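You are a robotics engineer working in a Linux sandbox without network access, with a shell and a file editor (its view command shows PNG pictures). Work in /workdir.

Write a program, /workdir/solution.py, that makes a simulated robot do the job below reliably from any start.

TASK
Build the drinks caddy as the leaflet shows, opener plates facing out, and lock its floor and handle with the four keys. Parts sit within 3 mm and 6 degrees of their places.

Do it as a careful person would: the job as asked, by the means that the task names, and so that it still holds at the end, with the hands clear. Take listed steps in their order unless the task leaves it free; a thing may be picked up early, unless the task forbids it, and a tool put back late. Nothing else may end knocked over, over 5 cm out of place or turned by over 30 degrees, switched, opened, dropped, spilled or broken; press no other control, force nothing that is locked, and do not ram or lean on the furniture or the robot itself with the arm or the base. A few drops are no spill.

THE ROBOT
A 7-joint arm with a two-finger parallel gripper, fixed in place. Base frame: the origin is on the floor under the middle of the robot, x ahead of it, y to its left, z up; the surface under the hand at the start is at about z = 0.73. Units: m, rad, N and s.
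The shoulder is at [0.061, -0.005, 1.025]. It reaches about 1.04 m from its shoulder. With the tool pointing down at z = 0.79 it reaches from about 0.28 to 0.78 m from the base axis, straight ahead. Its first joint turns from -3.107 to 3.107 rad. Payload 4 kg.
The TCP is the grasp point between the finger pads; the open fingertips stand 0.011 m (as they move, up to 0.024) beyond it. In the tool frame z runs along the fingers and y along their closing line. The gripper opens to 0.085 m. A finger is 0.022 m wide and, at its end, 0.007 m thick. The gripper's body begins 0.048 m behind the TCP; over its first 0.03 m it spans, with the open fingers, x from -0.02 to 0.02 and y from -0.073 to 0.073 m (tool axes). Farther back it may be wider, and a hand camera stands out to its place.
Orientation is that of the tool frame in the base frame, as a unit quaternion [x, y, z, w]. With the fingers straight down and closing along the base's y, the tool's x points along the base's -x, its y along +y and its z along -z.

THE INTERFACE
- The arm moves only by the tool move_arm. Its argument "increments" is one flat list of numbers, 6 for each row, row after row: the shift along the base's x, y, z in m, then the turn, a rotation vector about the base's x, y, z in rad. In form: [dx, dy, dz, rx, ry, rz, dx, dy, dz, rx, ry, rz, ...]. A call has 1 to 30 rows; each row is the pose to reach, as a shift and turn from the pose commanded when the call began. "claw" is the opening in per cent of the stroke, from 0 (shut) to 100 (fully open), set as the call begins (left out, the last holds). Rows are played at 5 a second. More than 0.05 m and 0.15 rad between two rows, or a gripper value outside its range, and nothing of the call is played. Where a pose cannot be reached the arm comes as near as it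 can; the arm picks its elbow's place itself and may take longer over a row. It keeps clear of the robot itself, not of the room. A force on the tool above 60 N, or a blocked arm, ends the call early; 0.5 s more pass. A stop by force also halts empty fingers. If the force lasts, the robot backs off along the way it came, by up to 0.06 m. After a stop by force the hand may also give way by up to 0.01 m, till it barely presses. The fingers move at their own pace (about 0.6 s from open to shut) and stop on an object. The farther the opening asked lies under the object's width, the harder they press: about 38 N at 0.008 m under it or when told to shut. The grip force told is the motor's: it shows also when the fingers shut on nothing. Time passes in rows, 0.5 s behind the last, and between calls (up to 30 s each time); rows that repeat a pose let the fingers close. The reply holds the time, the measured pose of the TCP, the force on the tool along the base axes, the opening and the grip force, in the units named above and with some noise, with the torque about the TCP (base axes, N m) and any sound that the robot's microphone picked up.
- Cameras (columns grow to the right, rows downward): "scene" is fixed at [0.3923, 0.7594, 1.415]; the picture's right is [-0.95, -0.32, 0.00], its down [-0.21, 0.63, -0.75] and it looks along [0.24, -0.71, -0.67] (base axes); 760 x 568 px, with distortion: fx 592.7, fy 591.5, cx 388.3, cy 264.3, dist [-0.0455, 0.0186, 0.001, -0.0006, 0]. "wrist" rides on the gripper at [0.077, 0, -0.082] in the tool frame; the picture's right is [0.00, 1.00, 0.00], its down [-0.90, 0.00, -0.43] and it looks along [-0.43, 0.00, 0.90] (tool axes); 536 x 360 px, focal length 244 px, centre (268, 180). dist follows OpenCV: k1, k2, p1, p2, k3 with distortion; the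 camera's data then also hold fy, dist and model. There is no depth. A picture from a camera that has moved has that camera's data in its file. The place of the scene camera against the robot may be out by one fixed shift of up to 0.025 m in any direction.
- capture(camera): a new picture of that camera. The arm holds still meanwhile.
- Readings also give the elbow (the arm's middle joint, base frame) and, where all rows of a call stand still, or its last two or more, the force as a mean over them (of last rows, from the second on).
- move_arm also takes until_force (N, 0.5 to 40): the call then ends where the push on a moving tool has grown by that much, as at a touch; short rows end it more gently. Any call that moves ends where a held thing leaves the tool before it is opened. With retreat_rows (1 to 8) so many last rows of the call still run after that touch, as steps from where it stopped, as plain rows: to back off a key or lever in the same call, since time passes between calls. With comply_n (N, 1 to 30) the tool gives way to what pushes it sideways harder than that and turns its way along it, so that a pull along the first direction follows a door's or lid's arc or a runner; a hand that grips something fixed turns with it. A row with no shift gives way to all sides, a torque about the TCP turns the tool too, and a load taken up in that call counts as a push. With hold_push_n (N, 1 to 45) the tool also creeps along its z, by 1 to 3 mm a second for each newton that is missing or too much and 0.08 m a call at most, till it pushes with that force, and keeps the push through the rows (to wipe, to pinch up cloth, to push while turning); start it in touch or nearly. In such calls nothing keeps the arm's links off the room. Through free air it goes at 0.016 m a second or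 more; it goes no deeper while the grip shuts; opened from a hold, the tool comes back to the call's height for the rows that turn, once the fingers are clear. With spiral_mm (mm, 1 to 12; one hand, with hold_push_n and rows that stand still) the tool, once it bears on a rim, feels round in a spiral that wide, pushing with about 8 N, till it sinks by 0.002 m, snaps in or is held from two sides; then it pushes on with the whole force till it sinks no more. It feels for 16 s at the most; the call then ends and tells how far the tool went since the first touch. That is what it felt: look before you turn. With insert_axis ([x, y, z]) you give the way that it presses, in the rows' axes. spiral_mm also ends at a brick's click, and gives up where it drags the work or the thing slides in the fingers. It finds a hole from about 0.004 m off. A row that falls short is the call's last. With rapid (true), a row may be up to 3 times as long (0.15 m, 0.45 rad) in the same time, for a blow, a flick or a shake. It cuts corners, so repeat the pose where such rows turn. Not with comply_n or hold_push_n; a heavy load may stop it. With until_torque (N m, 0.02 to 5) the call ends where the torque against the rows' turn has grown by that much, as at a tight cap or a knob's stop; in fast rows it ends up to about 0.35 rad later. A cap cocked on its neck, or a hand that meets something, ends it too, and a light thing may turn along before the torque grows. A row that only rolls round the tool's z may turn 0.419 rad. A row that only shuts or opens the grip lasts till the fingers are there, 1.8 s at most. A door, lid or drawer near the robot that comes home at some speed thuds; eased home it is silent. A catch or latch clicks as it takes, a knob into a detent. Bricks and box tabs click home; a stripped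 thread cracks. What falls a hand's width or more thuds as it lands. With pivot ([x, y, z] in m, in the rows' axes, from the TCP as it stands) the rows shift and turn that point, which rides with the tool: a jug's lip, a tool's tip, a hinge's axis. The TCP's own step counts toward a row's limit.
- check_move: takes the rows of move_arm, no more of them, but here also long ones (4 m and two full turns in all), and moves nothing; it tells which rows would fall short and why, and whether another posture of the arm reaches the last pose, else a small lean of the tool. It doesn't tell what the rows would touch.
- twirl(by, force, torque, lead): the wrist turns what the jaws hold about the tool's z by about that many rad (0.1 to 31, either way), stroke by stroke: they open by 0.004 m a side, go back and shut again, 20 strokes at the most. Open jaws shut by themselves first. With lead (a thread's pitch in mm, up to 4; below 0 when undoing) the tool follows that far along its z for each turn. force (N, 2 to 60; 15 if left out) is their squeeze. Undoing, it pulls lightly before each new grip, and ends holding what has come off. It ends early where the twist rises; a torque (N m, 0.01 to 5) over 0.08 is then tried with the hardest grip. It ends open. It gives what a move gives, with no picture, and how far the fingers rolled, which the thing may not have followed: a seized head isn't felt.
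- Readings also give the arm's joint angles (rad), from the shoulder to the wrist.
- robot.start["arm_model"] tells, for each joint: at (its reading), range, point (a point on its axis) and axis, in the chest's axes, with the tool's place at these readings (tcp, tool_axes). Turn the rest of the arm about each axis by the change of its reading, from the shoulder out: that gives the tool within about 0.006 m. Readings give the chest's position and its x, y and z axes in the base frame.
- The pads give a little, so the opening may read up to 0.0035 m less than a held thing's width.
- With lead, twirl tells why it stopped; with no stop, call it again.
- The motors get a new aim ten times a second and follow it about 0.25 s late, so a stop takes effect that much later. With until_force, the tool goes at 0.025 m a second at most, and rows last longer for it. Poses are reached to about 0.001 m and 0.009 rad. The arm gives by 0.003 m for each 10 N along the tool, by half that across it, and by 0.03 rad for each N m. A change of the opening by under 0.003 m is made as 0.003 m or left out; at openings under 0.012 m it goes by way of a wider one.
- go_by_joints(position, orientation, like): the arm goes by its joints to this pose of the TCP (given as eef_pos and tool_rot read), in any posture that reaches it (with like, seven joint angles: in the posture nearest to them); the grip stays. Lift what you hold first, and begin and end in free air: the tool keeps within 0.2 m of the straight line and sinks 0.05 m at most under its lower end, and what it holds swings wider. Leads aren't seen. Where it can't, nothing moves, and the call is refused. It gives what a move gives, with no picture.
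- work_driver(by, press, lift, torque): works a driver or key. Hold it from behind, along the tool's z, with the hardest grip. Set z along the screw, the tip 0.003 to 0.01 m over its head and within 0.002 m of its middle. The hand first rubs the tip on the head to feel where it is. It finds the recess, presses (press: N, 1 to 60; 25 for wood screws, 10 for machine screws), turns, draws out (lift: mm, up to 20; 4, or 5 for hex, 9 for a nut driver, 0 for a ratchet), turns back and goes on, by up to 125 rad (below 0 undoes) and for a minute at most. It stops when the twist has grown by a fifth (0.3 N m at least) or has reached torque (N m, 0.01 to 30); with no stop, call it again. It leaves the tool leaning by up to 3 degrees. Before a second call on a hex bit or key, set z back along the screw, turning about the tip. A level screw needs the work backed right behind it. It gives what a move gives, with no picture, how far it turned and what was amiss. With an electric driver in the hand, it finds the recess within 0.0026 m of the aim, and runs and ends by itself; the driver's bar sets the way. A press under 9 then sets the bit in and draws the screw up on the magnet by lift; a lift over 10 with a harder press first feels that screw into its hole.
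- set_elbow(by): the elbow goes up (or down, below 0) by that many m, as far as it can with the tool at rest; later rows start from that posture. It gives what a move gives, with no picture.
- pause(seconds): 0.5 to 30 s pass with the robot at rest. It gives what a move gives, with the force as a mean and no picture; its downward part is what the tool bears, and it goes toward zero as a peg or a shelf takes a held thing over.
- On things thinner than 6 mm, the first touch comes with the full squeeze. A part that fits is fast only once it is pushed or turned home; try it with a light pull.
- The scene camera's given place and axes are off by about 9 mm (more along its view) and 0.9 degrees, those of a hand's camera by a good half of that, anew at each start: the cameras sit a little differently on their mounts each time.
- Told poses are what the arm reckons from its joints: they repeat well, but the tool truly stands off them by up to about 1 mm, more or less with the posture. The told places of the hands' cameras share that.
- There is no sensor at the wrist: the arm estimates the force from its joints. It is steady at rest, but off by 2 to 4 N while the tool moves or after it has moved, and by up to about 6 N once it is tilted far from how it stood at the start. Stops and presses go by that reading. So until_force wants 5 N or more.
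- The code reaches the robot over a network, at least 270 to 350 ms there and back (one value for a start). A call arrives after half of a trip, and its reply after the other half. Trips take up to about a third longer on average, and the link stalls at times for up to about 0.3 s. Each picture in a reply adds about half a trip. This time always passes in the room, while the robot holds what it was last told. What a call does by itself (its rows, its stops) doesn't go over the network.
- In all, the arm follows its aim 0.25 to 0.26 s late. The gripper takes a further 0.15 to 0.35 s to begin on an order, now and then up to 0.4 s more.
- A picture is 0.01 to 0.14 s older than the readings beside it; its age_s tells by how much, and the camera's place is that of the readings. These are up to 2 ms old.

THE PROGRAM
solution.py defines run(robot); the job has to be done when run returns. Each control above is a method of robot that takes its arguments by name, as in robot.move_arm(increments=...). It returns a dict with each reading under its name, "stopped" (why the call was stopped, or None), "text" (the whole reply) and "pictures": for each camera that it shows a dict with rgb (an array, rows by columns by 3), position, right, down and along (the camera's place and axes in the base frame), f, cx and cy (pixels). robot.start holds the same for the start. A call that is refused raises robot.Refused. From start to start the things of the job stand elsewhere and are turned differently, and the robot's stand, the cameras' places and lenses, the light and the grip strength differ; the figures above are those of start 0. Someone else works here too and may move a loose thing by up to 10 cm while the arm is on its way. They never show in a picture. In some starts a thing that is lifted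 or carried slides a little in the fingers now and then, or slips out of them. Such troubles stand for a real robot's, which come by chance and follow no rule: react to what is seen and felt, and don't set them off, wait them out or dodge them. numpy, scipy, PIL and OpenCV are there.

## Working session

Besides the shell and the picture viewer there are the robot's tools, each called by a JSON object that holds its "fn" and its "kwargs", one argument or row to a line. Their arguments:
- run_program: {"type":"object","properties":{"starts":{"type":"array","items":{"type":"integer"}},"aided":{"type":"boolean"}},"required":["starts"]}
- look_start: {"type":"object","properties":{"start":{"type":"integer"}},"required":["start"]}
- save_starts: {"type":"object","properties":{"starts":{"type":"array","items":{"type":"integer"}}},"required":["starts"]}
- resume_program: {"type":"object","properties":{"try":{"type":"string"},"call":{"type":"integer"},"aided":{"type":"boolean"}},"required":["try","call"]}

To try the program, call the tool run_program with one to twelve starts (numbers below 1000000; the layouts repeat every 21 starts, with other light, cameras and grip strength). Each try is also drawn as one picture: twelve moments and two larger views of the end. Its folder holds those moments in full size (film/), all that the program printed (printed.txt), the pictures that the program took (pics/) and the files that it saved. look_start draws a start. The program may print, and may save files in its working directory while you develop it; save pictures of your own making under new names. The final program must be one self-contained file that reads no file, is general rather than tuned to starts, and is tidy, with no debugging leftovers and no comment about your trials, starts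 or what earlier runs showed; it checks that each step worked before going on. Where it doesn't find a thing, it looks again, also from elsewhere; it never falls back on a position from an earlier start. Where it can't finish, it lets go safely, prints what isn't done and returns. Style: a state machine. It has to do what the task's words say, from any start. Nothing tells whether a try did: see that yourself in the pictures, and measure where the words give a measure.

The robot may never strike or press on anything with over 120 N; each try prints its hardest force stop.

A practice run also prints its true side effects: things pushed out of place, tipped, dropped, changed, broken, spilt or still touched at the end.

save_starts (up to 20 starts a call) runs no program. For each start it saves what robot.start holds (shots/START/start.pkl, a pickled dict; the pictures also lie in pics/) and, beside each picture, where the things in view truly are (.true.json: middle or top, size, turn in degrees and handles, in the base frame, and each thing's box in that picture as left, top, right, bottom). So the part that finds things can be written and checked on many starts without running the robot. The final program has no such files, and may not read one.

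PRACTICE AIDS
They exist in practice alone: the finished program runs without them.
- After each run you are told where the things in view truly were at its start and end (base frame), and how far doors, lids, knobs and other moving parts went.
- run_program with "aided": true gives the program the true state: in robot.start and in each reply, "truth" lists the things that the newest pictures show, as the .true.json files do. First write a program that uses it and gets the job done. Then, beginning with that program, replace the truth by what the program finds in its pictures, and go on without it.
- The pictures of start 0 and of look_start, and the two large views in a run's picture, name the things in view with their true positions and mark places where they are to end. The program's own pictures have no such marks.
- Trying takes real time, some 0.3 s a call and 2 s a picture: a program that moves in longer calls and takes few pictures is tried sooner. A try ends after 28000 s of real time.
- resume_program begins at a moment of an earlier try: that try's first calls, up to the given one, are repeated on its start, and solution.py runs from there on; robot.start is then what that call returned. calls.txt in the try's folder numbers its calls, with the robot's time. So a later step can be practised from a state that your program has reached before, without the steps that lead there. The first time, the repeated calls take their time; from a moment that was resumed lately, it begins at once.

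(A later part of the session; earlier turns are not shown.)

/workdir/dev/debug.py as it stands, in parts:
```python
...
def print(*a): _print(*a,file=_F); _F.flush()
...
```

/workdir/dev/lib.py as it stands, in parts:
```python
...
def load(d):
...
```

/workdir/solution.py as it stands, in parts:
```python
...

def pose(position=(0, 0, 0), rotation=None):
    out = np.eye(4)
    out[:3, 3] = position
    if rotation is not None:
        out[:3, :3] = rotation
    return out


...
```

View /workdir/pics/b.png

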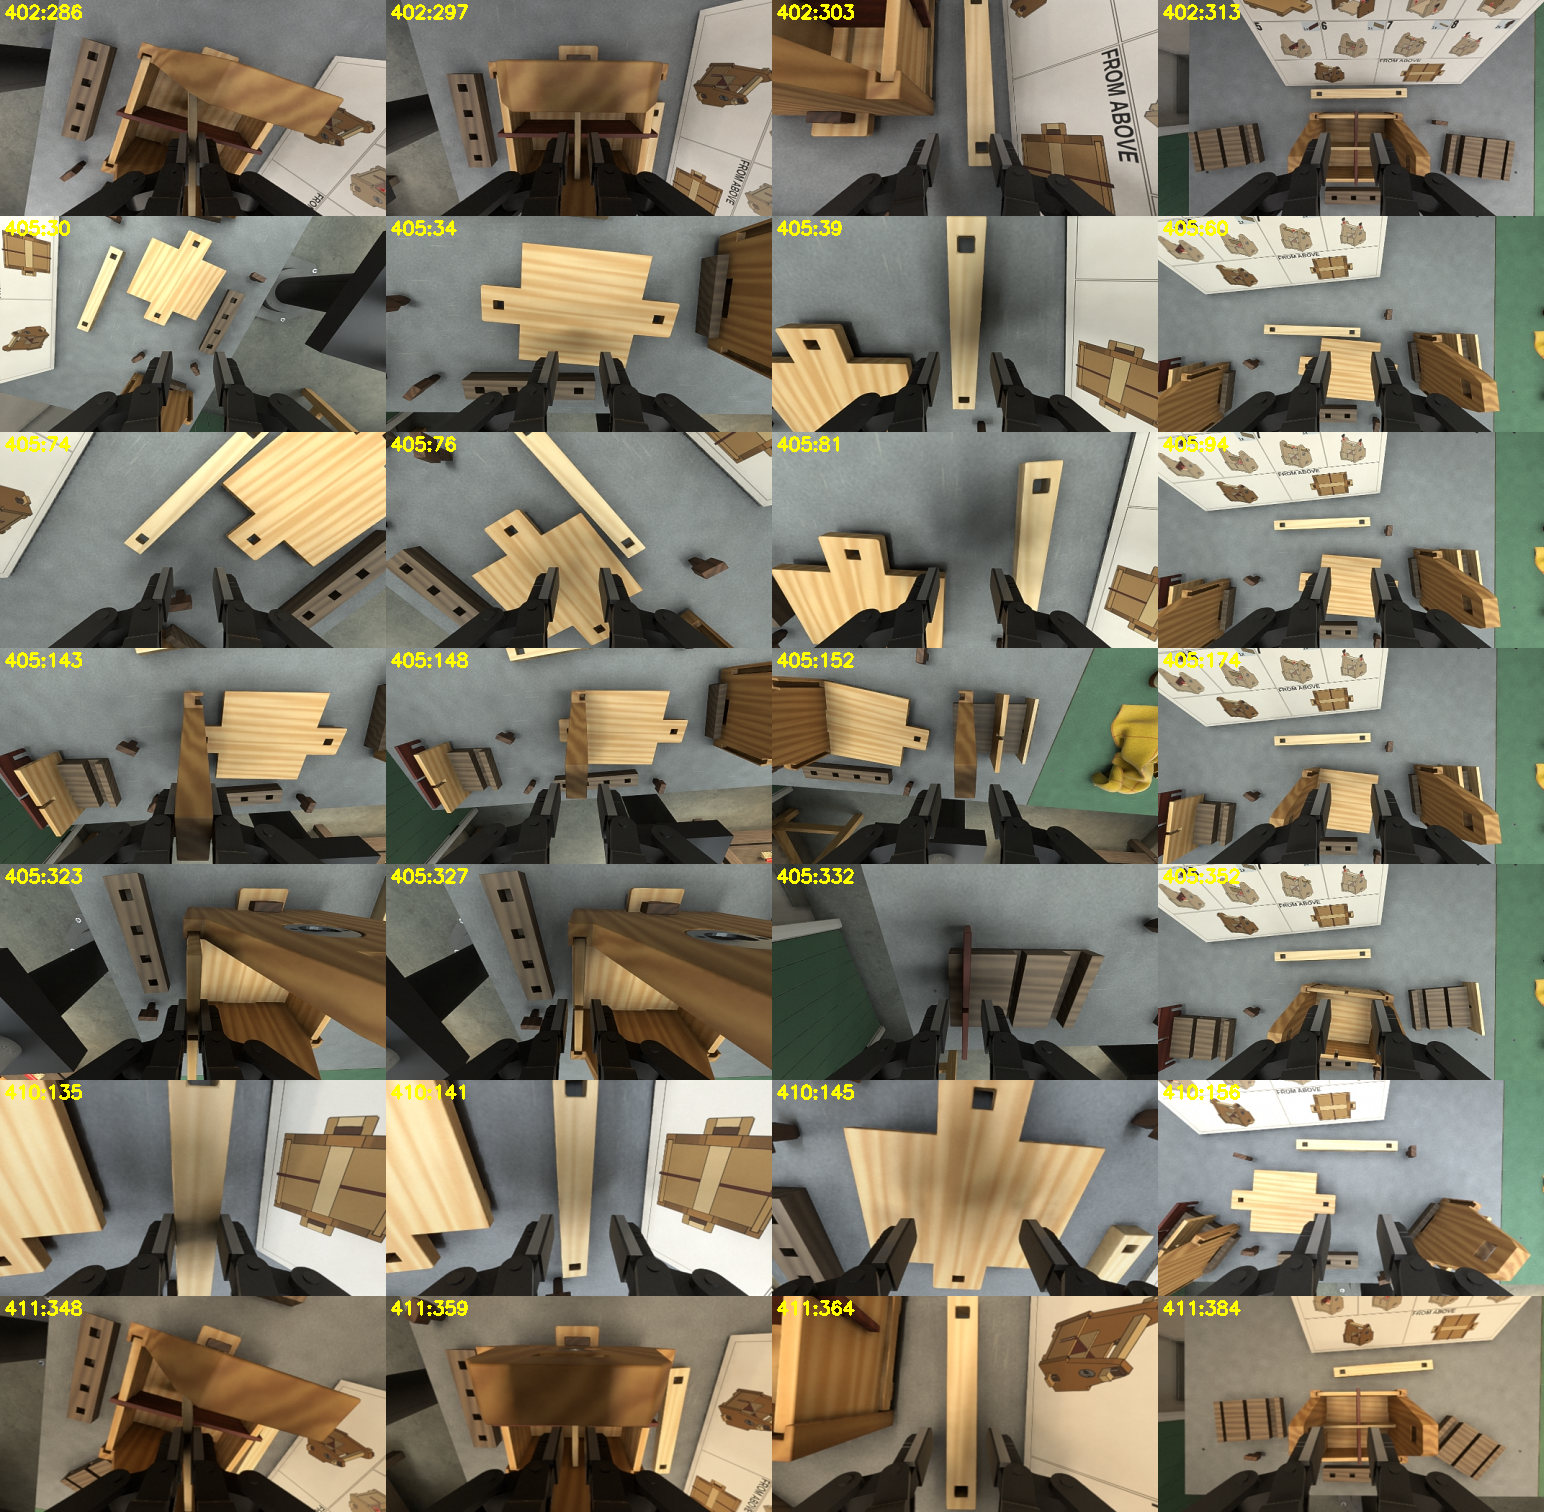

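View /workdir/pics/c.png

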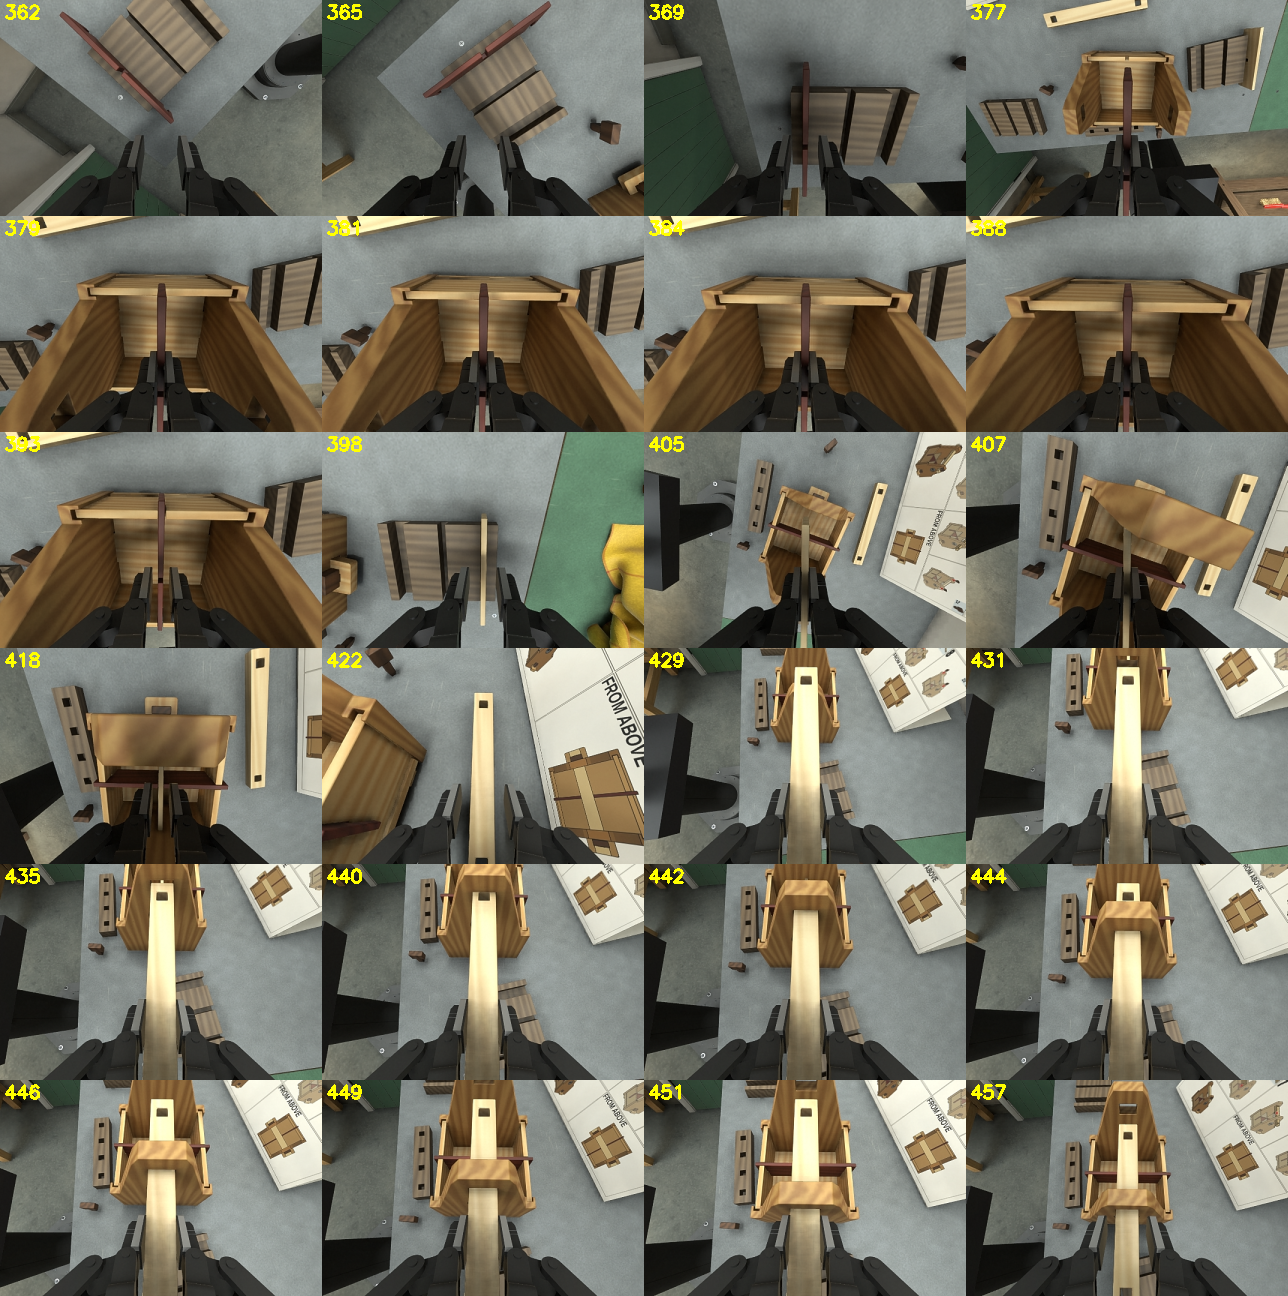

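{"fn": "run_program", "kwargs": {
  "starts": [412,413,414,415,416,417,418,419,420,437,438,440]
}}

```text
start 412: the program ran to its end; ended at 868 s after 467 calls; force stops 0; side effects: none; picture: runs/041_start412/film.png
truly, at the start (base frame, m): caddy floor middle [0.574, 0.062, 0.742], turned -95.0 degrees; caddy end middle [0.587, 0.237, 0.844], turned 97.0 degrees; caddy side middle [0.579, 0.293, 0.774], turned -83.0 degrees; cross divider middle [0.573, 0.344, 0.762], turned -83.0 degrees; caddy end middle [0.661, -0.186, 0.844], turned -103.0 degrees; caddy side middle [0.648, -0.24, 0.774], turned -103.0 degrees; short divider middle [0.637, -0.291, 0.762], turned -103.0 degrees; caddy handle middle [0.703, 0.032, 0.739], turned -87.0 degrees; tusk key middle [0.455, -0.136, 0.751], turned 150.0 degrees; tusk key middle [0.547, -0.114, 0.751], turned 33.0 degrees; tusk key middle [0.386, 0.195, 0.751], turned -123.0 degrees; tusk key middle [0.425, 0.262, 0.751], turned 34.0 degrees; key block middle [0.418, 0.07, 0.742], turned -90.0 degrees; board rack middle [0.649, -0.237, 0.743], turned -103.0 degrees; end rack middle [0.58, 0.289, 0.743], turned -83.0 degrees; caddy leaflet middle [0.879, 0.066, 0.863], turned -85.0 degrees
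truly, at the end (base frame, m): caddy floor middle [0.588, 0.089, 0.742], turned -94.0 degrees; caddy end middle [0.448, -0.222, 0.836], turned 64.0 degrees; caddy side middle [0.579, 0.293, 0.774], turned -82.0 degrees; cross divider middle [0.573, 0.344, 0.762], turned -82.0 degrees; caddy end middle [0.661, -0.186, 0.844], turned -103.0 degrees; caddy side middle [0.648, -0.24, 0.774], turned -103.0 degrees; short divider middle [0.637, -0.291, 0.762], turned -103.0 degrees; caddy handle middle [0.726, 0.04, 0.739], turned 93.0 degrees; tusk key middle [0.455, -0.136, 0.751], turned 150.0 degrees; tusk key middle [0.545, -0.14, 0.751], turned 31.0 degrees; tusk key middle [0.386, 0.195, 0.751], turned -123.0 degrees; tusk key middle [0.425, 0.262, 0.751], turned 34.0 degrees; board rack middle [0.649, -0.237, 0.743], turned -103.0 degrees; key block middle [0.418, 0.07, 0.742], turned -90.0 degrees; polishing cloth middle [0.53, -0.53, 0.751], its own corners [[0.443, -0.496, 0.739], [0.489, -0.539, 0.732], [0.492, -0.583, 0.755], [0.653, -0.443, 0.731]], 28% lying open
Not done, because the end meets something above the table. Still to be put in: left end, right end, left floor key, right floor key, far side, near side, cross divider, short divider, handle's first end, handle, left handle key, right handle key.

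start 413: the program ran to its end; ended at 850 s after 405 calls; force stops 0; side effects: none; picture: runs/041_start413/film.png
truly, at the start (base frame, m): caddy floor middle [0.545, 0.233, 0.742], turned 85.0 degrees; caddy end middle [0.571, 0.424, 0.844], turned 105.0 degrees; caddy side middle [0.556, 0.478, 0.774], turned -75.0 degrees; cross divider middle [0.542, 0.528, 0.762], turned -75.0 degrees; caddy end middle [0.549, -0.092, 0.844], turned -94.0 degrees; caddy side middle [0.546, -0.148, 0.774], turned -94.0 degrees; short divider middle [0.542, -0.2, 0.762], turned -94.0 degrees; caddy handle middle [0.675, 0.085, 0.739], turned -93.0 degrees; tusk key middle [0.423, 0.503, 0.751], turned -101.0 degrees; tusk key middle [0.361, 0.16, 0.751], turned 21.0 degrees; tusk key middle [0.42, -0.126, 0.751], turned -112.0 degrees; tusk key middle [0.405, 0.455, 0.751], turned -73.0 degrees; key block middle [0.418, 0.17, 0.742], turned -90.0 degrees; end rack middle [0.557, 0.474, 0.743], turned -75.0 degrees
truly, at the end (base frame, m): caddy floor middle [0.551, 0.229, 0.742], turned 85.0 degrees; caddy end middle [0.557, 0.307, 0.836], turned 85.0 degrees; caddy side middle [0.623, 0.223, 0.79], turned -5.0 degrees; cross divider middle [0.551, 0.229, 0.802], turned 85.0 degrees; caddy end middle [0.544, 0.151, 0.836], turned -95.0 degrees; caddy side middle [0.479, 0.236, 0.79], turned -5.0 degrees; short divider middle [0.551, 0.23, 0.802], turned -5.0 degrees; caddy handle middle [0.551, 0.229, 0.911], turned -95.0 degrees; tusk key middle [0.559, 0.321, 0.919], turned -95.0 degrees; tusk key middle [0.543, 0.137, 0.919], turned -95.0 degrees; tusk key middle [0.542, 0.136, 0.753], turned -95.0 degrees; tusk key middle [0.559, 0.321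, 0.753], turned 85.0 degrees; end rack middle [0.557, 0.474, 0.743], turned -75.0 degrees; key block middle [0.418, 0.17, 0.742], turned -90.0 degrees; caddy leaflet middle [0.863, 0.211, 0.863], turned -84.0 degrees
Done: the caddy is built and locked.

start 414: the program ran to its end; ended at 938 s after 466 calls; force stops 0; side effects: none; picture: runs/041_start414/film.png
truly, at the start (base frame, m): caddy floor middle [0.56, 0.316, 0.742], turned -89.0 degrees; caddy end middle [0.513, 0.513, 0.844], turned 110.0 degrees; caddy side middle [0.494, 0.566, 0.774], turned -70.0 degrees; cross divider middle [0.476, 0.615, 0.762], turned -70.0 degrees; caddy end middle [0.557, 0.039, 0.844], turned -112.0 degrees; caddy side middle [0.536, -0.013, 0.774], turned -112.0 degrees; short divider middle [0.517, -0.061, 0.762], turned -112.0 degrees; caddy handle middle [0.691, 0.248, 0.739], turned -86.0 degrees; tusk key middle [0.428, 0.105, 0.751], turned 58.0 degrees; tusk key middle [0.579, 0.131, 0.751], turned -110.0 degrees; tusk key middle [0.538, 0.172, 0.751], turned -162.0 degrees; tusk key middle [0.399, 0.384, 0.751], turned -63.0 degrees; key block middle [0.418, 0.27, 0.742], turned -90.0 degrees; board rack middle [0.538, -0.009, 0.743], turned -112.0 degrees
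truly, at the end (base frame, m): caddy floor middle [0.531, 0.266, 0.742], turned -89.0 degrees; caddy end middle [0.53, 0.344, 0.836], turned 91.0 degrees; caddy side middle [0.459, 0.267, 0.79], turned -179.0 degrees; cross divider middle [0.531, 0.267, 0.802], turned -89.0 degrees; caddy end middle [0.532, 0.188, 0.836], turned -89.0 degrees; caddy side middle [0.603, 0.268, 0.79], turned 1.0 degrees; short divider middle [0.531, 0.267, 0.802], turned 1.0 degrees; caddy handle middle [0.531, 0.266, 0.911], turned -89.0 degrees; tusk key middle [0.532, 0.173, 0.919], turned -89.0 degrees; tusk key middle [0.53, 0.359, 0.919], turned -89.0 degrees; tusk key middle [0.53, 0.359, 0.753], turned -89.0 degrees; end rack middle [0.495, 0.562, 0.743], turned -70.0 degrees; key block middle [0.418, 0.27, 0.742], turned -90.0 degrees; caddy leaflet middle [0.848, 0.32, 0.863], turned -84.0 degrees
Done: the caddy is built and locked.

start 415: the program ran to its end; ended at 877 s after 430 calls; force stops 0; side effects: none; picture: runs/041_start415/film.png
truly, at the start (base frame, m): caddy floor middle [0.52, 0.049, 0.742], turned -91.0 degrees; caddy end middle [0.592, 0.328, 0.844], turned 85.0 degrees; caddy side middle [0.596, 0.384, 0.774], turned -95.0 degrees; cross divider middle [0.601, 0.436, 0.762], turned -95.0 degrees; caddy end middle [0.576, -0.167, 0.844], turned -111.0 degrees; caddy side middle [0.556, -0.22, 0.774], turned -111.0 degrees; short divider middle [0.537, -0.268, 0.762], turned -111.0 degrees; caddy handle middle [0.637, 0.151, 0.739], turned 87.0 degrees; tusk key middle [0.413, 0.238, 0.751], turned 57.0 degrees; tusk key middle [0.452, -0.14, 0.751], turned -149.0 degrees; tusk key middle [0.397, -0.222, 0.751], turned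 28.0 degrees; tusk key middle [0.413, -0.096, 0.751], turned -128.0 degrees; key block middle [0.368, 0.07, 0.742], turned -90.0 degrees; end rack middle [0.596, 0.38, 0.743], turned -95.0 degrees
truly, at the end (base frame, m): caddy floor middle [0.521, 0.047, 0.742], turned -91.0 degrees; caddy end middle [0.522, 0.125, 0.836], turned 89.0 degrees; caddy side middle [0.449, 0.05, 0.79], turned -1.0 degrees; cross divider middle [0.521, 0.049, 0.802], turned -91.0 degrees; caddy end middle [0.519, -0.031, 0.836], turned -91.0 degrees; caddy side middle [0.593, 0.047, 0.79], turned -1.0 degrees; short divider middle [0.521, 0.049, 0.802], turned -1.0 degrees; caddy handle middle [0.521, 0.047, 0.911], turned -91.0 degrees; tusk key middle [0.522, 0.14, 0.753], turned 89.0 degrees; tusk key middle [0.522, 0.14, 0.919], turned 89.0 degrees; tusk key middle [0.518, -0.045, 0.919], turned -91.0 degrees; tusk key middle [0.519, -0.046, 0.753], turned -91.0 degrees; key block middle [0.368, 0.07, 0.742], turned -90.0 degrees; end rack middle [0.596, 0.379, 0.743], turned -95.0 degrees; caddy leaflet middle [0.793, -0.023, 0.863], turned -96.0 degrees
Done: the caddy is built and locked.

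start 416: the program ran to its end; ended at 910 s after 452 calls; force stops 0; side effects: none; picture: runs/041_start416/film.png
truly, at the start (base frame, m): caddy floor middle [0.675, 0.098, 0.742], turned -86.0 degrees; caddy end middle [0.647, 0.326, 0.844], turned 89.0 degrees; caddy side middle [0.649, 0.382, 0.774], turned -91.0 degrees; cross divider middle [0.65, 0.434, 0.762], turned -91.0 degrees; caddy end middle [0.588, -0.107, 0.844], turned -79.0 degrees; caddy side middle [0.599, -0.162, 0.774], turned -79.0 degrees; short divider middle [0.608, -0.213, 0.762], turned -79.0 degrees; caddy handle middle [0.825, 0.166, 0.739], turned -91.0 degrees; tusk key middle [0.523, 0.279, 0.751], turned -172.0 degrees; tusk key middle [0.682, -0.05, 0.751], turned -90.0 degrees; tusk key middle [0.624, 0.257, 0.751], turned 10.0 degrees; tusk key middle [0.483, 0.182, 0.751], turned 18.0 degrees; key block middle [0.518, 0.12, 0.742], turned -90.0 degrees; board rack middle [0.598, -0.158, 0.743], turned -79.0 degrees
truly, at the end (base frame, m): caddy floor middle [0.668, 0.097, 0.742], turned -83.0 degrees; caddy end middle [0.659, 0.174, 0.836], turned 97.0 degrees; caddy side middle [0.739, 0.106, 0.79], turned -173.0 degrees; cross divider middle [0.668, 0.098, 0.802], turned 97.0 degrees; caddy end middle [0.678, 0.02, 0.836], turned -83.0 degrees; caddy side middle [0.596, 0.089, 0.79], turned 7.0 degrees; short divider middle [0.668, 0.097, 0.802], turned 7.0 degrees; caddy handle middle [0.493, 0.369, 0.739], turned -91.0 degrees; tusk key middle [0.657, 0.189, 0.753], turned -83.0 degrees; tusk key middle [0.679, 0.005, 0.753], turned -83.0 degrees; tusk key middle [0.546, 0.36, 0.751], turned -10.0 degrees; tusk key middle [0.483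, 0.182, 0.751], turned 18.0 degrees; end rack middle [0.648, 0.378, 0.743], turned -92.0 degrees
Not done, because there is no way to bring the handle's first end to its place. Still to be put in: handle's first end, handle, left handle key, right handle key.

start 417: the program ran to its end; ended at 845 s after 385 calls; force stops 0; side effects: none; picture: runs/041_start417/film.png
truly, at the start (base frame, m): caddy floor middle [0.513, 0.27, 0.742], turned -90.0 degrees; caddy end middle [0.421, 0.506, 0.844], turned 66.0 degrees; caddy side middle [0.443, 0.557, 0.774], turned -114.0 degrees; cross divider middle [0.464, 0.605, 0.762], turned -114.0 degrees; caddy end middle [0.59, 0.073, 0.844], turned -102.0 degrees; caddy side middle [0.578, 0.018, 0.774], turned -102.0 degrees; short divider middle [0.567, -0.033, 0.762], turned -102.0 degrees; caddy handle middle [0.677, 0.397, 0.739], turned -96.0 degrees; tusk key middle [0.358, 0.424, 0.751], turned 10.0 degrees; tusk key middle [0.409, 0.265, 0.751], turned -10.0 degrees; tusk key middle [0.609, 0.426, 0.751], turned -156.0 degrees; tusk key middle [0.372, -0.014, 0.751], turned 70.0 degrees; key block middle [0.368, 0.27, 0.742], turned -90.0 degrees; end rack middle [0.442, 0.554, 0.743], turned -114.0 degrees
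truly, at the end (base frame, m): caddy floor middle [0.513, 0.268, 0.742], turned -92.0 degrees; caddy end middle [0.515, 0.346, 0.836], turned 88.0 degrees; caddy side middle [0.44, 0.272, 0.79], turned -2.0 degrees; cross divider middle [0.512, 0.27, 0.802], turned -92.0 degrees; caddy end middle [0.509, 0.19, 0.836], turned -92.0 degrees; caddy side middle [0.584, 0.267, 0.79], turned -2.0 degrees; short divider middle [0.513, 0.269, 0.802], turned -2.0 degrees; caddy handle middle [0.512, 0.268, 0.911], turned -92.0 degrees; tusk key middle [0.516, 0.361, 0.753], turned 88.0 degrees; tusk key middle [0.509, 0.176, 0.919], turned 88.0 degrees; tusk key middle [0.515, 0.361, 0.919], turned -92.0 degrees; end rack middle [0.442, 0.553, 0.743], turned -114.0 degrees; key block middle [0.368, 0.27, 0.742], turned -90.0 degrees
Done: the caddy is built and locked.

start 418: the program ran to its end; ended at 867 s after 399 calls; force stops 0; side effects: none; picture: runs/041_start418/film.png
truly, at the start (base frame, m): caddy floor middle [0.522, 0.128, 0.742], turned -91.0 degrees; caddy end middle [0.45, 0.31, 0.844], turned 77.0 degrees; caddy side middle [0.463, 0.364, 0.774], turned -103.0 degrees; cross divider middle [0.475, 0.415, 0.762], turned -103.0 degrees; caddy end middle [0.601, -0.133, 0.844], turned -85.0 degrees; caddy side middle [0.606, -0.189, 0.774], turned -85.0 degrees; short divider middle [0.611, -0.24, 0.762], turned -85.0 degrees; caddy handle middle [0.648, 0.037, 0.739], turned 92.0 degrees; tusk key middle [0.572, 0.276, 0.751], turned 129.0 degrees; tusk key middle [0.476, -0.152, 0.751], turned 13.0 degrees; tusk key middle [0.56, -0.067, 0.751], turned -13.0 degrees; tusk key middle [0.482, -0.056, 0.751], turned 53.0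 degrees; key block middle [0.368, 0.12, 0.742], turned -90.0 degrees; end rack middle [0.462, 0.36, 0.743], turned -103.0 degrees; caddy leaflet middle [0.802, 0.208, 0.863], turned -84.0 degrees
truly, at the end (base frame, m): caddy floor middle [0.526, 0.124, 0.742], turned -92.0 degrees; caddy end middle [0.528, 0.203, 0.836], turned 88.0 degrees; caddy side middle [0.598, 0.123, 0.79], turned -2.0 degrees; cross divider middle [0.526, 0.126, 0.802], turned -92.0 degrees; caddy end middle [0.524, 0.047, 0.836], turned -92.0 degrees; caddy side middle [0.454, 0.128, 0.79], turned -2.0 degrees; short divider middle [0.526, 0.125, 0.802], turned -2.0 degrees; caddy handle middle [0.526, 0.125, 0.911], turned 88.0 degrees; tusk key middle [0.529, 0.217, 0.753], turned -92.0 degrees; tusk key middle [0.529, 0.217, 0.919], turned 89.0 degrees; tusk key middle [0.523, 0.032, 0.753], turned -92.0 degrees; tusk key middle [0.524, 0.033, 0.919], turned -92.0 degrees; end rack middle [0.462, 0.36, 0.743], turned -103.0 degrees; key block middle [0.368, 0.12, 0.742], turned -90.0 degrees; caddy leaflet middle [0.802, 0.208, 0.863], turned -84.0 degrees
Done: the caddy is built and locked.

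start 419: the program ran to its end; ended at 833 s after 404 calls; force stops 0; side effects: none; picture: runs/041_start419/film.png
truly, at the start (base frame, m): caddy floor middle [0.594, 0.133, 0.742], turned -84.0 degrees; caddy end middle [0.67, 0.338, 0.844], turned 106.0 degrees; caddy side middle [0.654, 0.392, 0.774], turned -74.0 degrees; cross divider middle [0.64, 0.442, 0.762], turned -74.0 degrees; caddy end middle [0.527, -0.121, 0.844], turned -83.0 degrees; caddy side middle [0.533, -0.177, 0.774], turned -83.0 degrees; short divider middle [0.539, -0.229, 0.762], turned -83.0 degrees; caddy handle middle [0.741, 0.161, 0.739], turned -82.0 degrees; tusk key middle [0.516, 0.316, 0.751], turned 103.0 degrees; tusk key middle [0.52, -0.033, 0.751], turned 43.0 degrees; tusk key middle [0.468, 0.357, 0.751], turned -170.0 degrees; tusk key middle [0.466, -0.044, 0.751], turned 3.0 degrees; board rack middle [0.533, -0.173, 0.743], turned -83.0 degrees; polishing cloth middle [0.58, -0.48, 0.751], its own corners [[0.493, -0.446, 0.739], [0.539, -0.489, 0.732], [0.542, -0.533, 0.755], [0.703, -0.393, 0.731]], 28% lying open; oil bottle middle [0.758, -0.43, 0.767], turned -90.0 degrees
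truly, at the end (base frame, m): caddy floor middle [0.596, 0.133, 0.742], turned -82.0 degrees; caddy end middle [0.586, 0.21, 0.836], turned 98.0 degrees; caddy side middle [0.668, 0.144, 0.79], turned 8.0 degrees; cross divider middle [0.597, 0.134, 0.802], turned -82.0 degrees; caddy end middle [0.607, 0.055, 0.836], turned -82.0 degrees; caddy side middle [0.525, 0.125, 0.79], turned 8.0 degrees; short divider middle [0.597, 0.134, 0.802], turned 8.0 degrees; caddy handle middle [0.597, 0.133, 0.911], turned -82.0 degrees; tusk key middle [0.584, 0.225, 0.753], turned 98.0 degrees; tusk key middle [0.584, 0.225, 0.919], turned -82.0 degrees; end rack middle [0.655, 0.388, 0.743], turned -74.0 degrees; key block middle [0.468, 0.12, 0.742], turned -90.0 degrees
Done: the caddy is built and locked.

start 420: the program ran to its end; ended at 862 s after 399 calls; force stops 0; side effects: none; picture: runs/041_start420/film.png
truly, at the start (base frame, m): caddy floor middle [0.659, 0.154, 0.742], turned -105.0 degrees; caddy end middle [0.59, 0.358, 0.844], turned 53.0 degrees; caddy side middle [0.623, 0.402, 0.774], turned -127.0 degrees; cross divider middle [0.655, 0.444, 0.762], turned -127.0 degrees; caddy end middle [0.674, -0.133, 0.844], turned -115.0 degrees; caddy side middle [0.65, -0.184, 0.774], turned -115.0 degrees; short divider middle [0.628, -0.231, 0.762], turned -115.0 degrees; caddy handle middle [0.804, 0.083, 0.739], turned 84.0 degrees; tusk key middle [0.539, -0.084, 0.751], turned 93.0 degrees; tusk key middle [0.518, -0.002, 0.751], turned 122.0 degrees; tusk key middle [0.727, -0.038, 0.751], turned -85.0 degrees; tusk key middle [0.614, -0.018, 0.751], turned 36.0 degrees; key block middle [0.518, 0.12, 0.742], turned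 -90.0 degrees
truly, at the end (base frame, m): caddy floor middle [0.632, 0.148, 0.742], turned -91.0 degrees; caddy end middle [0.635, 0.226, 0.836], turned 89.0 degrees; caddy side middle [0.705, 0.148, 0.79], turned -1.0 degrees; cross divider middle [0.633, 0.149, 0.802], turned -91.0 degrees; caddy end middle [0.631, 0.07, 0.836], turned -91.0 degrees; caddy side middle [0.561, 0.151, 0.79], turned -1.0 degrees; short divider middle [0.633, 0.149, 0.802], turned -1.0 degrees; caddy handle middle [0.633, 0.148, 0.911], turned 88.0 degrees; tusk key middle [0.631, 0.055, 0.919], turned 89.0 degrees; tusk key middle [0.635, 0.241, 0.753], turned -91.0 degrees; tusk key middle [0.636, 0.241, 0.919], turned 89.0 degrees; end rack middle [0.62, 0.398, 0.743], turned -127.0 degrees; key block middle [0.518, 0.12, 0.742], turned -90.0 degrees; caddy leaflet middle [0.966, 0.191, 0.863], turned -92.0 degrees
Done: the caddy is built and locked.

start 437: the program ran to its end; ended at 928 s after 441 calls; force stops 0; side effects: none; picture: runs/041_start437/film.png
truly, at the start (base frame, m): caddy floor middle [0.675, 0.098, 0.742], turned -86.0 degrees; caddy end middle [0.647, 0.326, 0.844], turned 89.0 degrees; caddy side middle [0.648, 0.382, 0.774], turned -91.0 degrees; cross divider middle [0.65, 0.434, 0.762], turned -91.0 degrees; caddy end middle [0.588, -0.107, 0.844], turned -79.0 degrees; caddy side middle [0.599, -0.162, 0.774], turned -79.0 degrees; short divider middle [0.608, -0.213, 0.762], turned -79.0 degrees; caddy handle middle [0.825, 0.166, 0.739], turned -91.0 degrees; tusk key middle [0.523, 0.279, 0.751], turned -172.0 degrees; tusk key middle [0.682, -0.05, 0.751], turned -90.0 degrees; tusk key middle [0.624, 0.258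, 0.751], turned 10.0 degrees; tusk key middle [0.483, 0.182, 0.751], turned 18.0 degrees; board rack middle [0.598, -0.158, 0.743], turned -79.0 degrees; key block middle [0.518, 0.12, 0.742], turned -90.0 degrees
truly, at the end (base frame, m): caddy floor middle [0.663, 0.098, 0.742], turned -85.0 degrees; caddy end middle [0.656, 0.176, 0.836], turned 95.0 degrees; caddy side middle [0.734, 0.106, 0.79], turned 5.0 degrees; cross divider middle [0.663, 0.099, 0.802], turned 95.0 degrees; caddy end middle [0.67, 0.02, 0.836], turned -85.0 degrees; caddy side middle [0.591, 0.093, 0.79], turned 5.0 degrees; short divider middle [0.663, 0.099, 0.802], turned 5.0 degrees; caddy handle middle [0.662, 0.099, 0.911], turned -85.0 degrees; tusk key middle [0.655, 0.19, 0.753], turned -85.0 degrees; tusk key middle [0.653, 0.191, 0.919], turned 95.0 degrees; end rack middle [0.648, 0.378, 0.743], turned -91.0 degrees; key block middle [0.518, 0.12, 0.742], turned -90.0 degrees
Done: the caddy is built and locked.

start 438: the program ran to its end; ended at 970 s after 507 calls; force stops 0; side effects: none; picture: runs/041_start438/film.png
truly, at the start (base frame, m): caddy floor middle [0.513, 0.27, 0.742], turned -90.0 degrees; caddy end middle [0.421, 0.506, 0.844], turned 66.0 degrees; caddy side middle [0.443, 0.557, 0.774], turned -114.0 degrees; cross divider middle [0.464, 0.605, 0.762], turned -114.0 degrees; caddy end middle [0.59, 0.073, 0.844], turned -102.0 degrees; caddy side middle [0.578, 0.018, 0.774], turned -102.0 degrees; short divider middle [0.567, -0.032, 0.762], turned -102.0 degrees; caddy handle middle [0.677, 0.397, 0.739], turned -96.0 degrees; tusk key middle [0.358, 0.424, 0.751], turned 10.0 degrees; tusk key middle [0.409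, 0.265, 0.751], turned -10.0 degrees; tusk key middle [0.608, 0.426, 0.751], turned -156.0 degrees; tusk key middle [0.372, -0.014, 0.751], turned 70.0 degrees; key block middle [0.368, 0.27, 0.742], turned -90.0 degrees; board rack middle [0.579, 0.022, 0.743], turned -102.0 degrees; caddy leaflet middle [0.817, 0.19, 0.863], turned -90.0 degrees; end rack middle [0.441, 0.554, 0.743], turned -114.0 degrees
truly, at the end (base frame, m): caddy floor middle [0.516, 0.253, 0.742], turned -90.0 degrees; caddy end middle [0.517, 0.331, 0.836], turned 90.0 degrees; caddy side middle [0.444, 0.255, 0.79], turned 0.0 degrees; cross divider middle [0.516, 0.254, 0.802], turned -90.0 degrees; caddy end middle [0.516, 0.176, 0.836], turned -90.0 degrees; caddy side middle [0.588, 0.254, 0.79], turned 0.0 degrees; short divider middle [0.517, 0.254, 0.802], turned 0.0 degrees; caddy handle middle [0.516, 0.199, 0.91], turned -91.0 degrees; tusk key middle [0.517, 0.346, 0.753], turned 90.0 degrees; tusk key middle [0.409, 0.265, 0.751], turned -10.0 degrees; tusk key middle [0.577, 0.477, 0.751], turned -51.0 degrees; key block middle [0.368, 0.27, 0.742], turned -90.0 degrees; board rack middle [0.579, 0.022, 0.743], turned -102.0 degrees; caddy leaflet middle [0.817, 0.19, 0.863], turned -90.0 degrees
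Not done, because the handle is not where it was. Still to be put in: handle, left handle key, right handle key.

start 440: the program ran to its end; ended at 1032 s after 490 calls; force stops 0; side effects: none; picture: runs/041_start440/film.png
truly, at the start (base frame, m): caddy floor middle [0.594, 0.133, 0.742], turned -84.0 degrees; caddy end middle [0.67, 0.338, 0.844], turned 106.0 degrees; caddy side middle [0.654, 0.392, 0.774], turned -74.0 degrees; cross divider middle [0.64, 0.442, 0.762], turned -74.0 degrees; caddy end middle [0.527, -0.121, 0.844], turned -83.0 degrees; caddy side middle [0.533, -0.177, 0.774], turned -83.0 degrees; short divider middle [0.539, -0.229, 0.762], turned -83.0 degrees; caddy handle middle [0.741, 0.161, 0.739], turned -82.0 degrees; tusk key middle [0.516, 0.316, 0.751], turned 103.0 degrees; tusk key middle [0.52, -0.033, 0.751], turned 43.0 degrees; tusk key middle [0.468, 0.357, 0.751], turned -170.0 degrees; tusk key middle [0.466, -0.044, 0.751], turned 3.0 degrees; board rack middle [0.533, -0.173, 0.743], turned -83.0 degrees; key block middle [0.468, 0.12, 0.742], turned -90.0 degrees; polishing cloth middle [0.58, -0.48, 0.751], its own corners [[0.493, -0.446, 0.739], [0.539, -0.489, 0.732], [0.542, -0.533, 0.755], [0.703, -0.393, 0.731]], 28% lying open; oil bottle middle [0.758, -0.43, 0.767], turned -90.0 degrees
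truly, at the end (base frame, m): caddy floor middle [0.596, 0.129, 0.742], turned -82.0 degrees; caddy end middle [0.585, 0.207, 0.836], turned 98.0 degrees; caddy side middle [0.668, 0.141, 0.79], turned 8.0 degrees; cross divider middle [0.596, 0.131, 0.802], turned -82.0 degrees; caddy end middle [0.607, 0.053, 0.836], turned -82.0 degrees; caddy side middle [0.525, 0.121, 0.79], turned 8.0 degrees; short divider middle [0.596, 0.131, 0.802], turned 8.0 degrees; caddy handle middle [0.596, 0.13, 0.911], turned -82.0 degrees; tusk key middle [0.584, 0.221, 0.753], turned 98.0 degrees; tusk key middle [0.584, 0.222, 0.919], turned -82.0 degrees; tusk key middle [0.609, 0.039, 0.919], turned -82.0 degrees; end rack middle [0.655, 0.388, 0.743], turned -74.0 degrees; key block middle [0.468, 0.12, 0.742], turned -90.0 degrees
Done: the caddy is built and locked.
```

```bash
cd /workdir && cp -r src src_v40 && cp solution.py final_v40.py && cat > dev/sheet.py <<'E'
"""sheet.py RUN_START from to [out] : wrist pictures without the survey tours"""
import glob,json,numpy as np,cv2,sys
def num(p): return int(p.split('/')[-1].split('_')[0])
T=np.array([(0.66, -0.17), (0.48, -0.17), (0.62, -0.01), (0.48, 0.15), (0.46, 0.47), (0.62, 0.45),(0.55, 0.58), (0.53, 0.32), (0.55, 0.0), (0.55, -0.32), (0.7, -0.25),(0.64, 0.3),(0.62, -0.3), (0.58, -0.05), (0.7, 0.28), (0.56, 0.28), (0.5, 0.58)])
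ps=sorted(glob.glob(f'/workdir/runs/{sys.argv[1]}/pics/*_wrist.png'),key=num)
ims=[]
for p in ps:
    if not int(sys.argv[2])<=num(p)<=int(sys.argv[3]): continue
    q=np.array(json.load(open(p[:-3]+'json'))['position'])
    if np.linalg.norm(T-q[:2],axis=1).min()<0.006 and q[2]>1.1: continue
    im=cv2.resize(cv2.imread(p),None,fx=0.6,fy=0.6,interpolation=cv2.INTER_AREA); cv2.putText(im,f'{num(p)}',(4,18),0,0.6,(0,255,255),2); ims.append(im)
print(len(ims)); ims=ims[:35]
while len(ims)%5: ims.append(ims[0]*0)
cv2.imwrite('/workdir/pics/'+(sys.argv[4] if len(sys.argv)>4 else 'a')+'.png',np.vstack([np.hstack(ims[i:i+5]) for i in range(0,len(ims),5)]))
E
python dev/sheet.py 041_start412 30 999 a; python dev/sheet.py 041_start416 300 999 b; python dev/sheet.py 041_start438 290 999 c
```

```text
69
20
32
```

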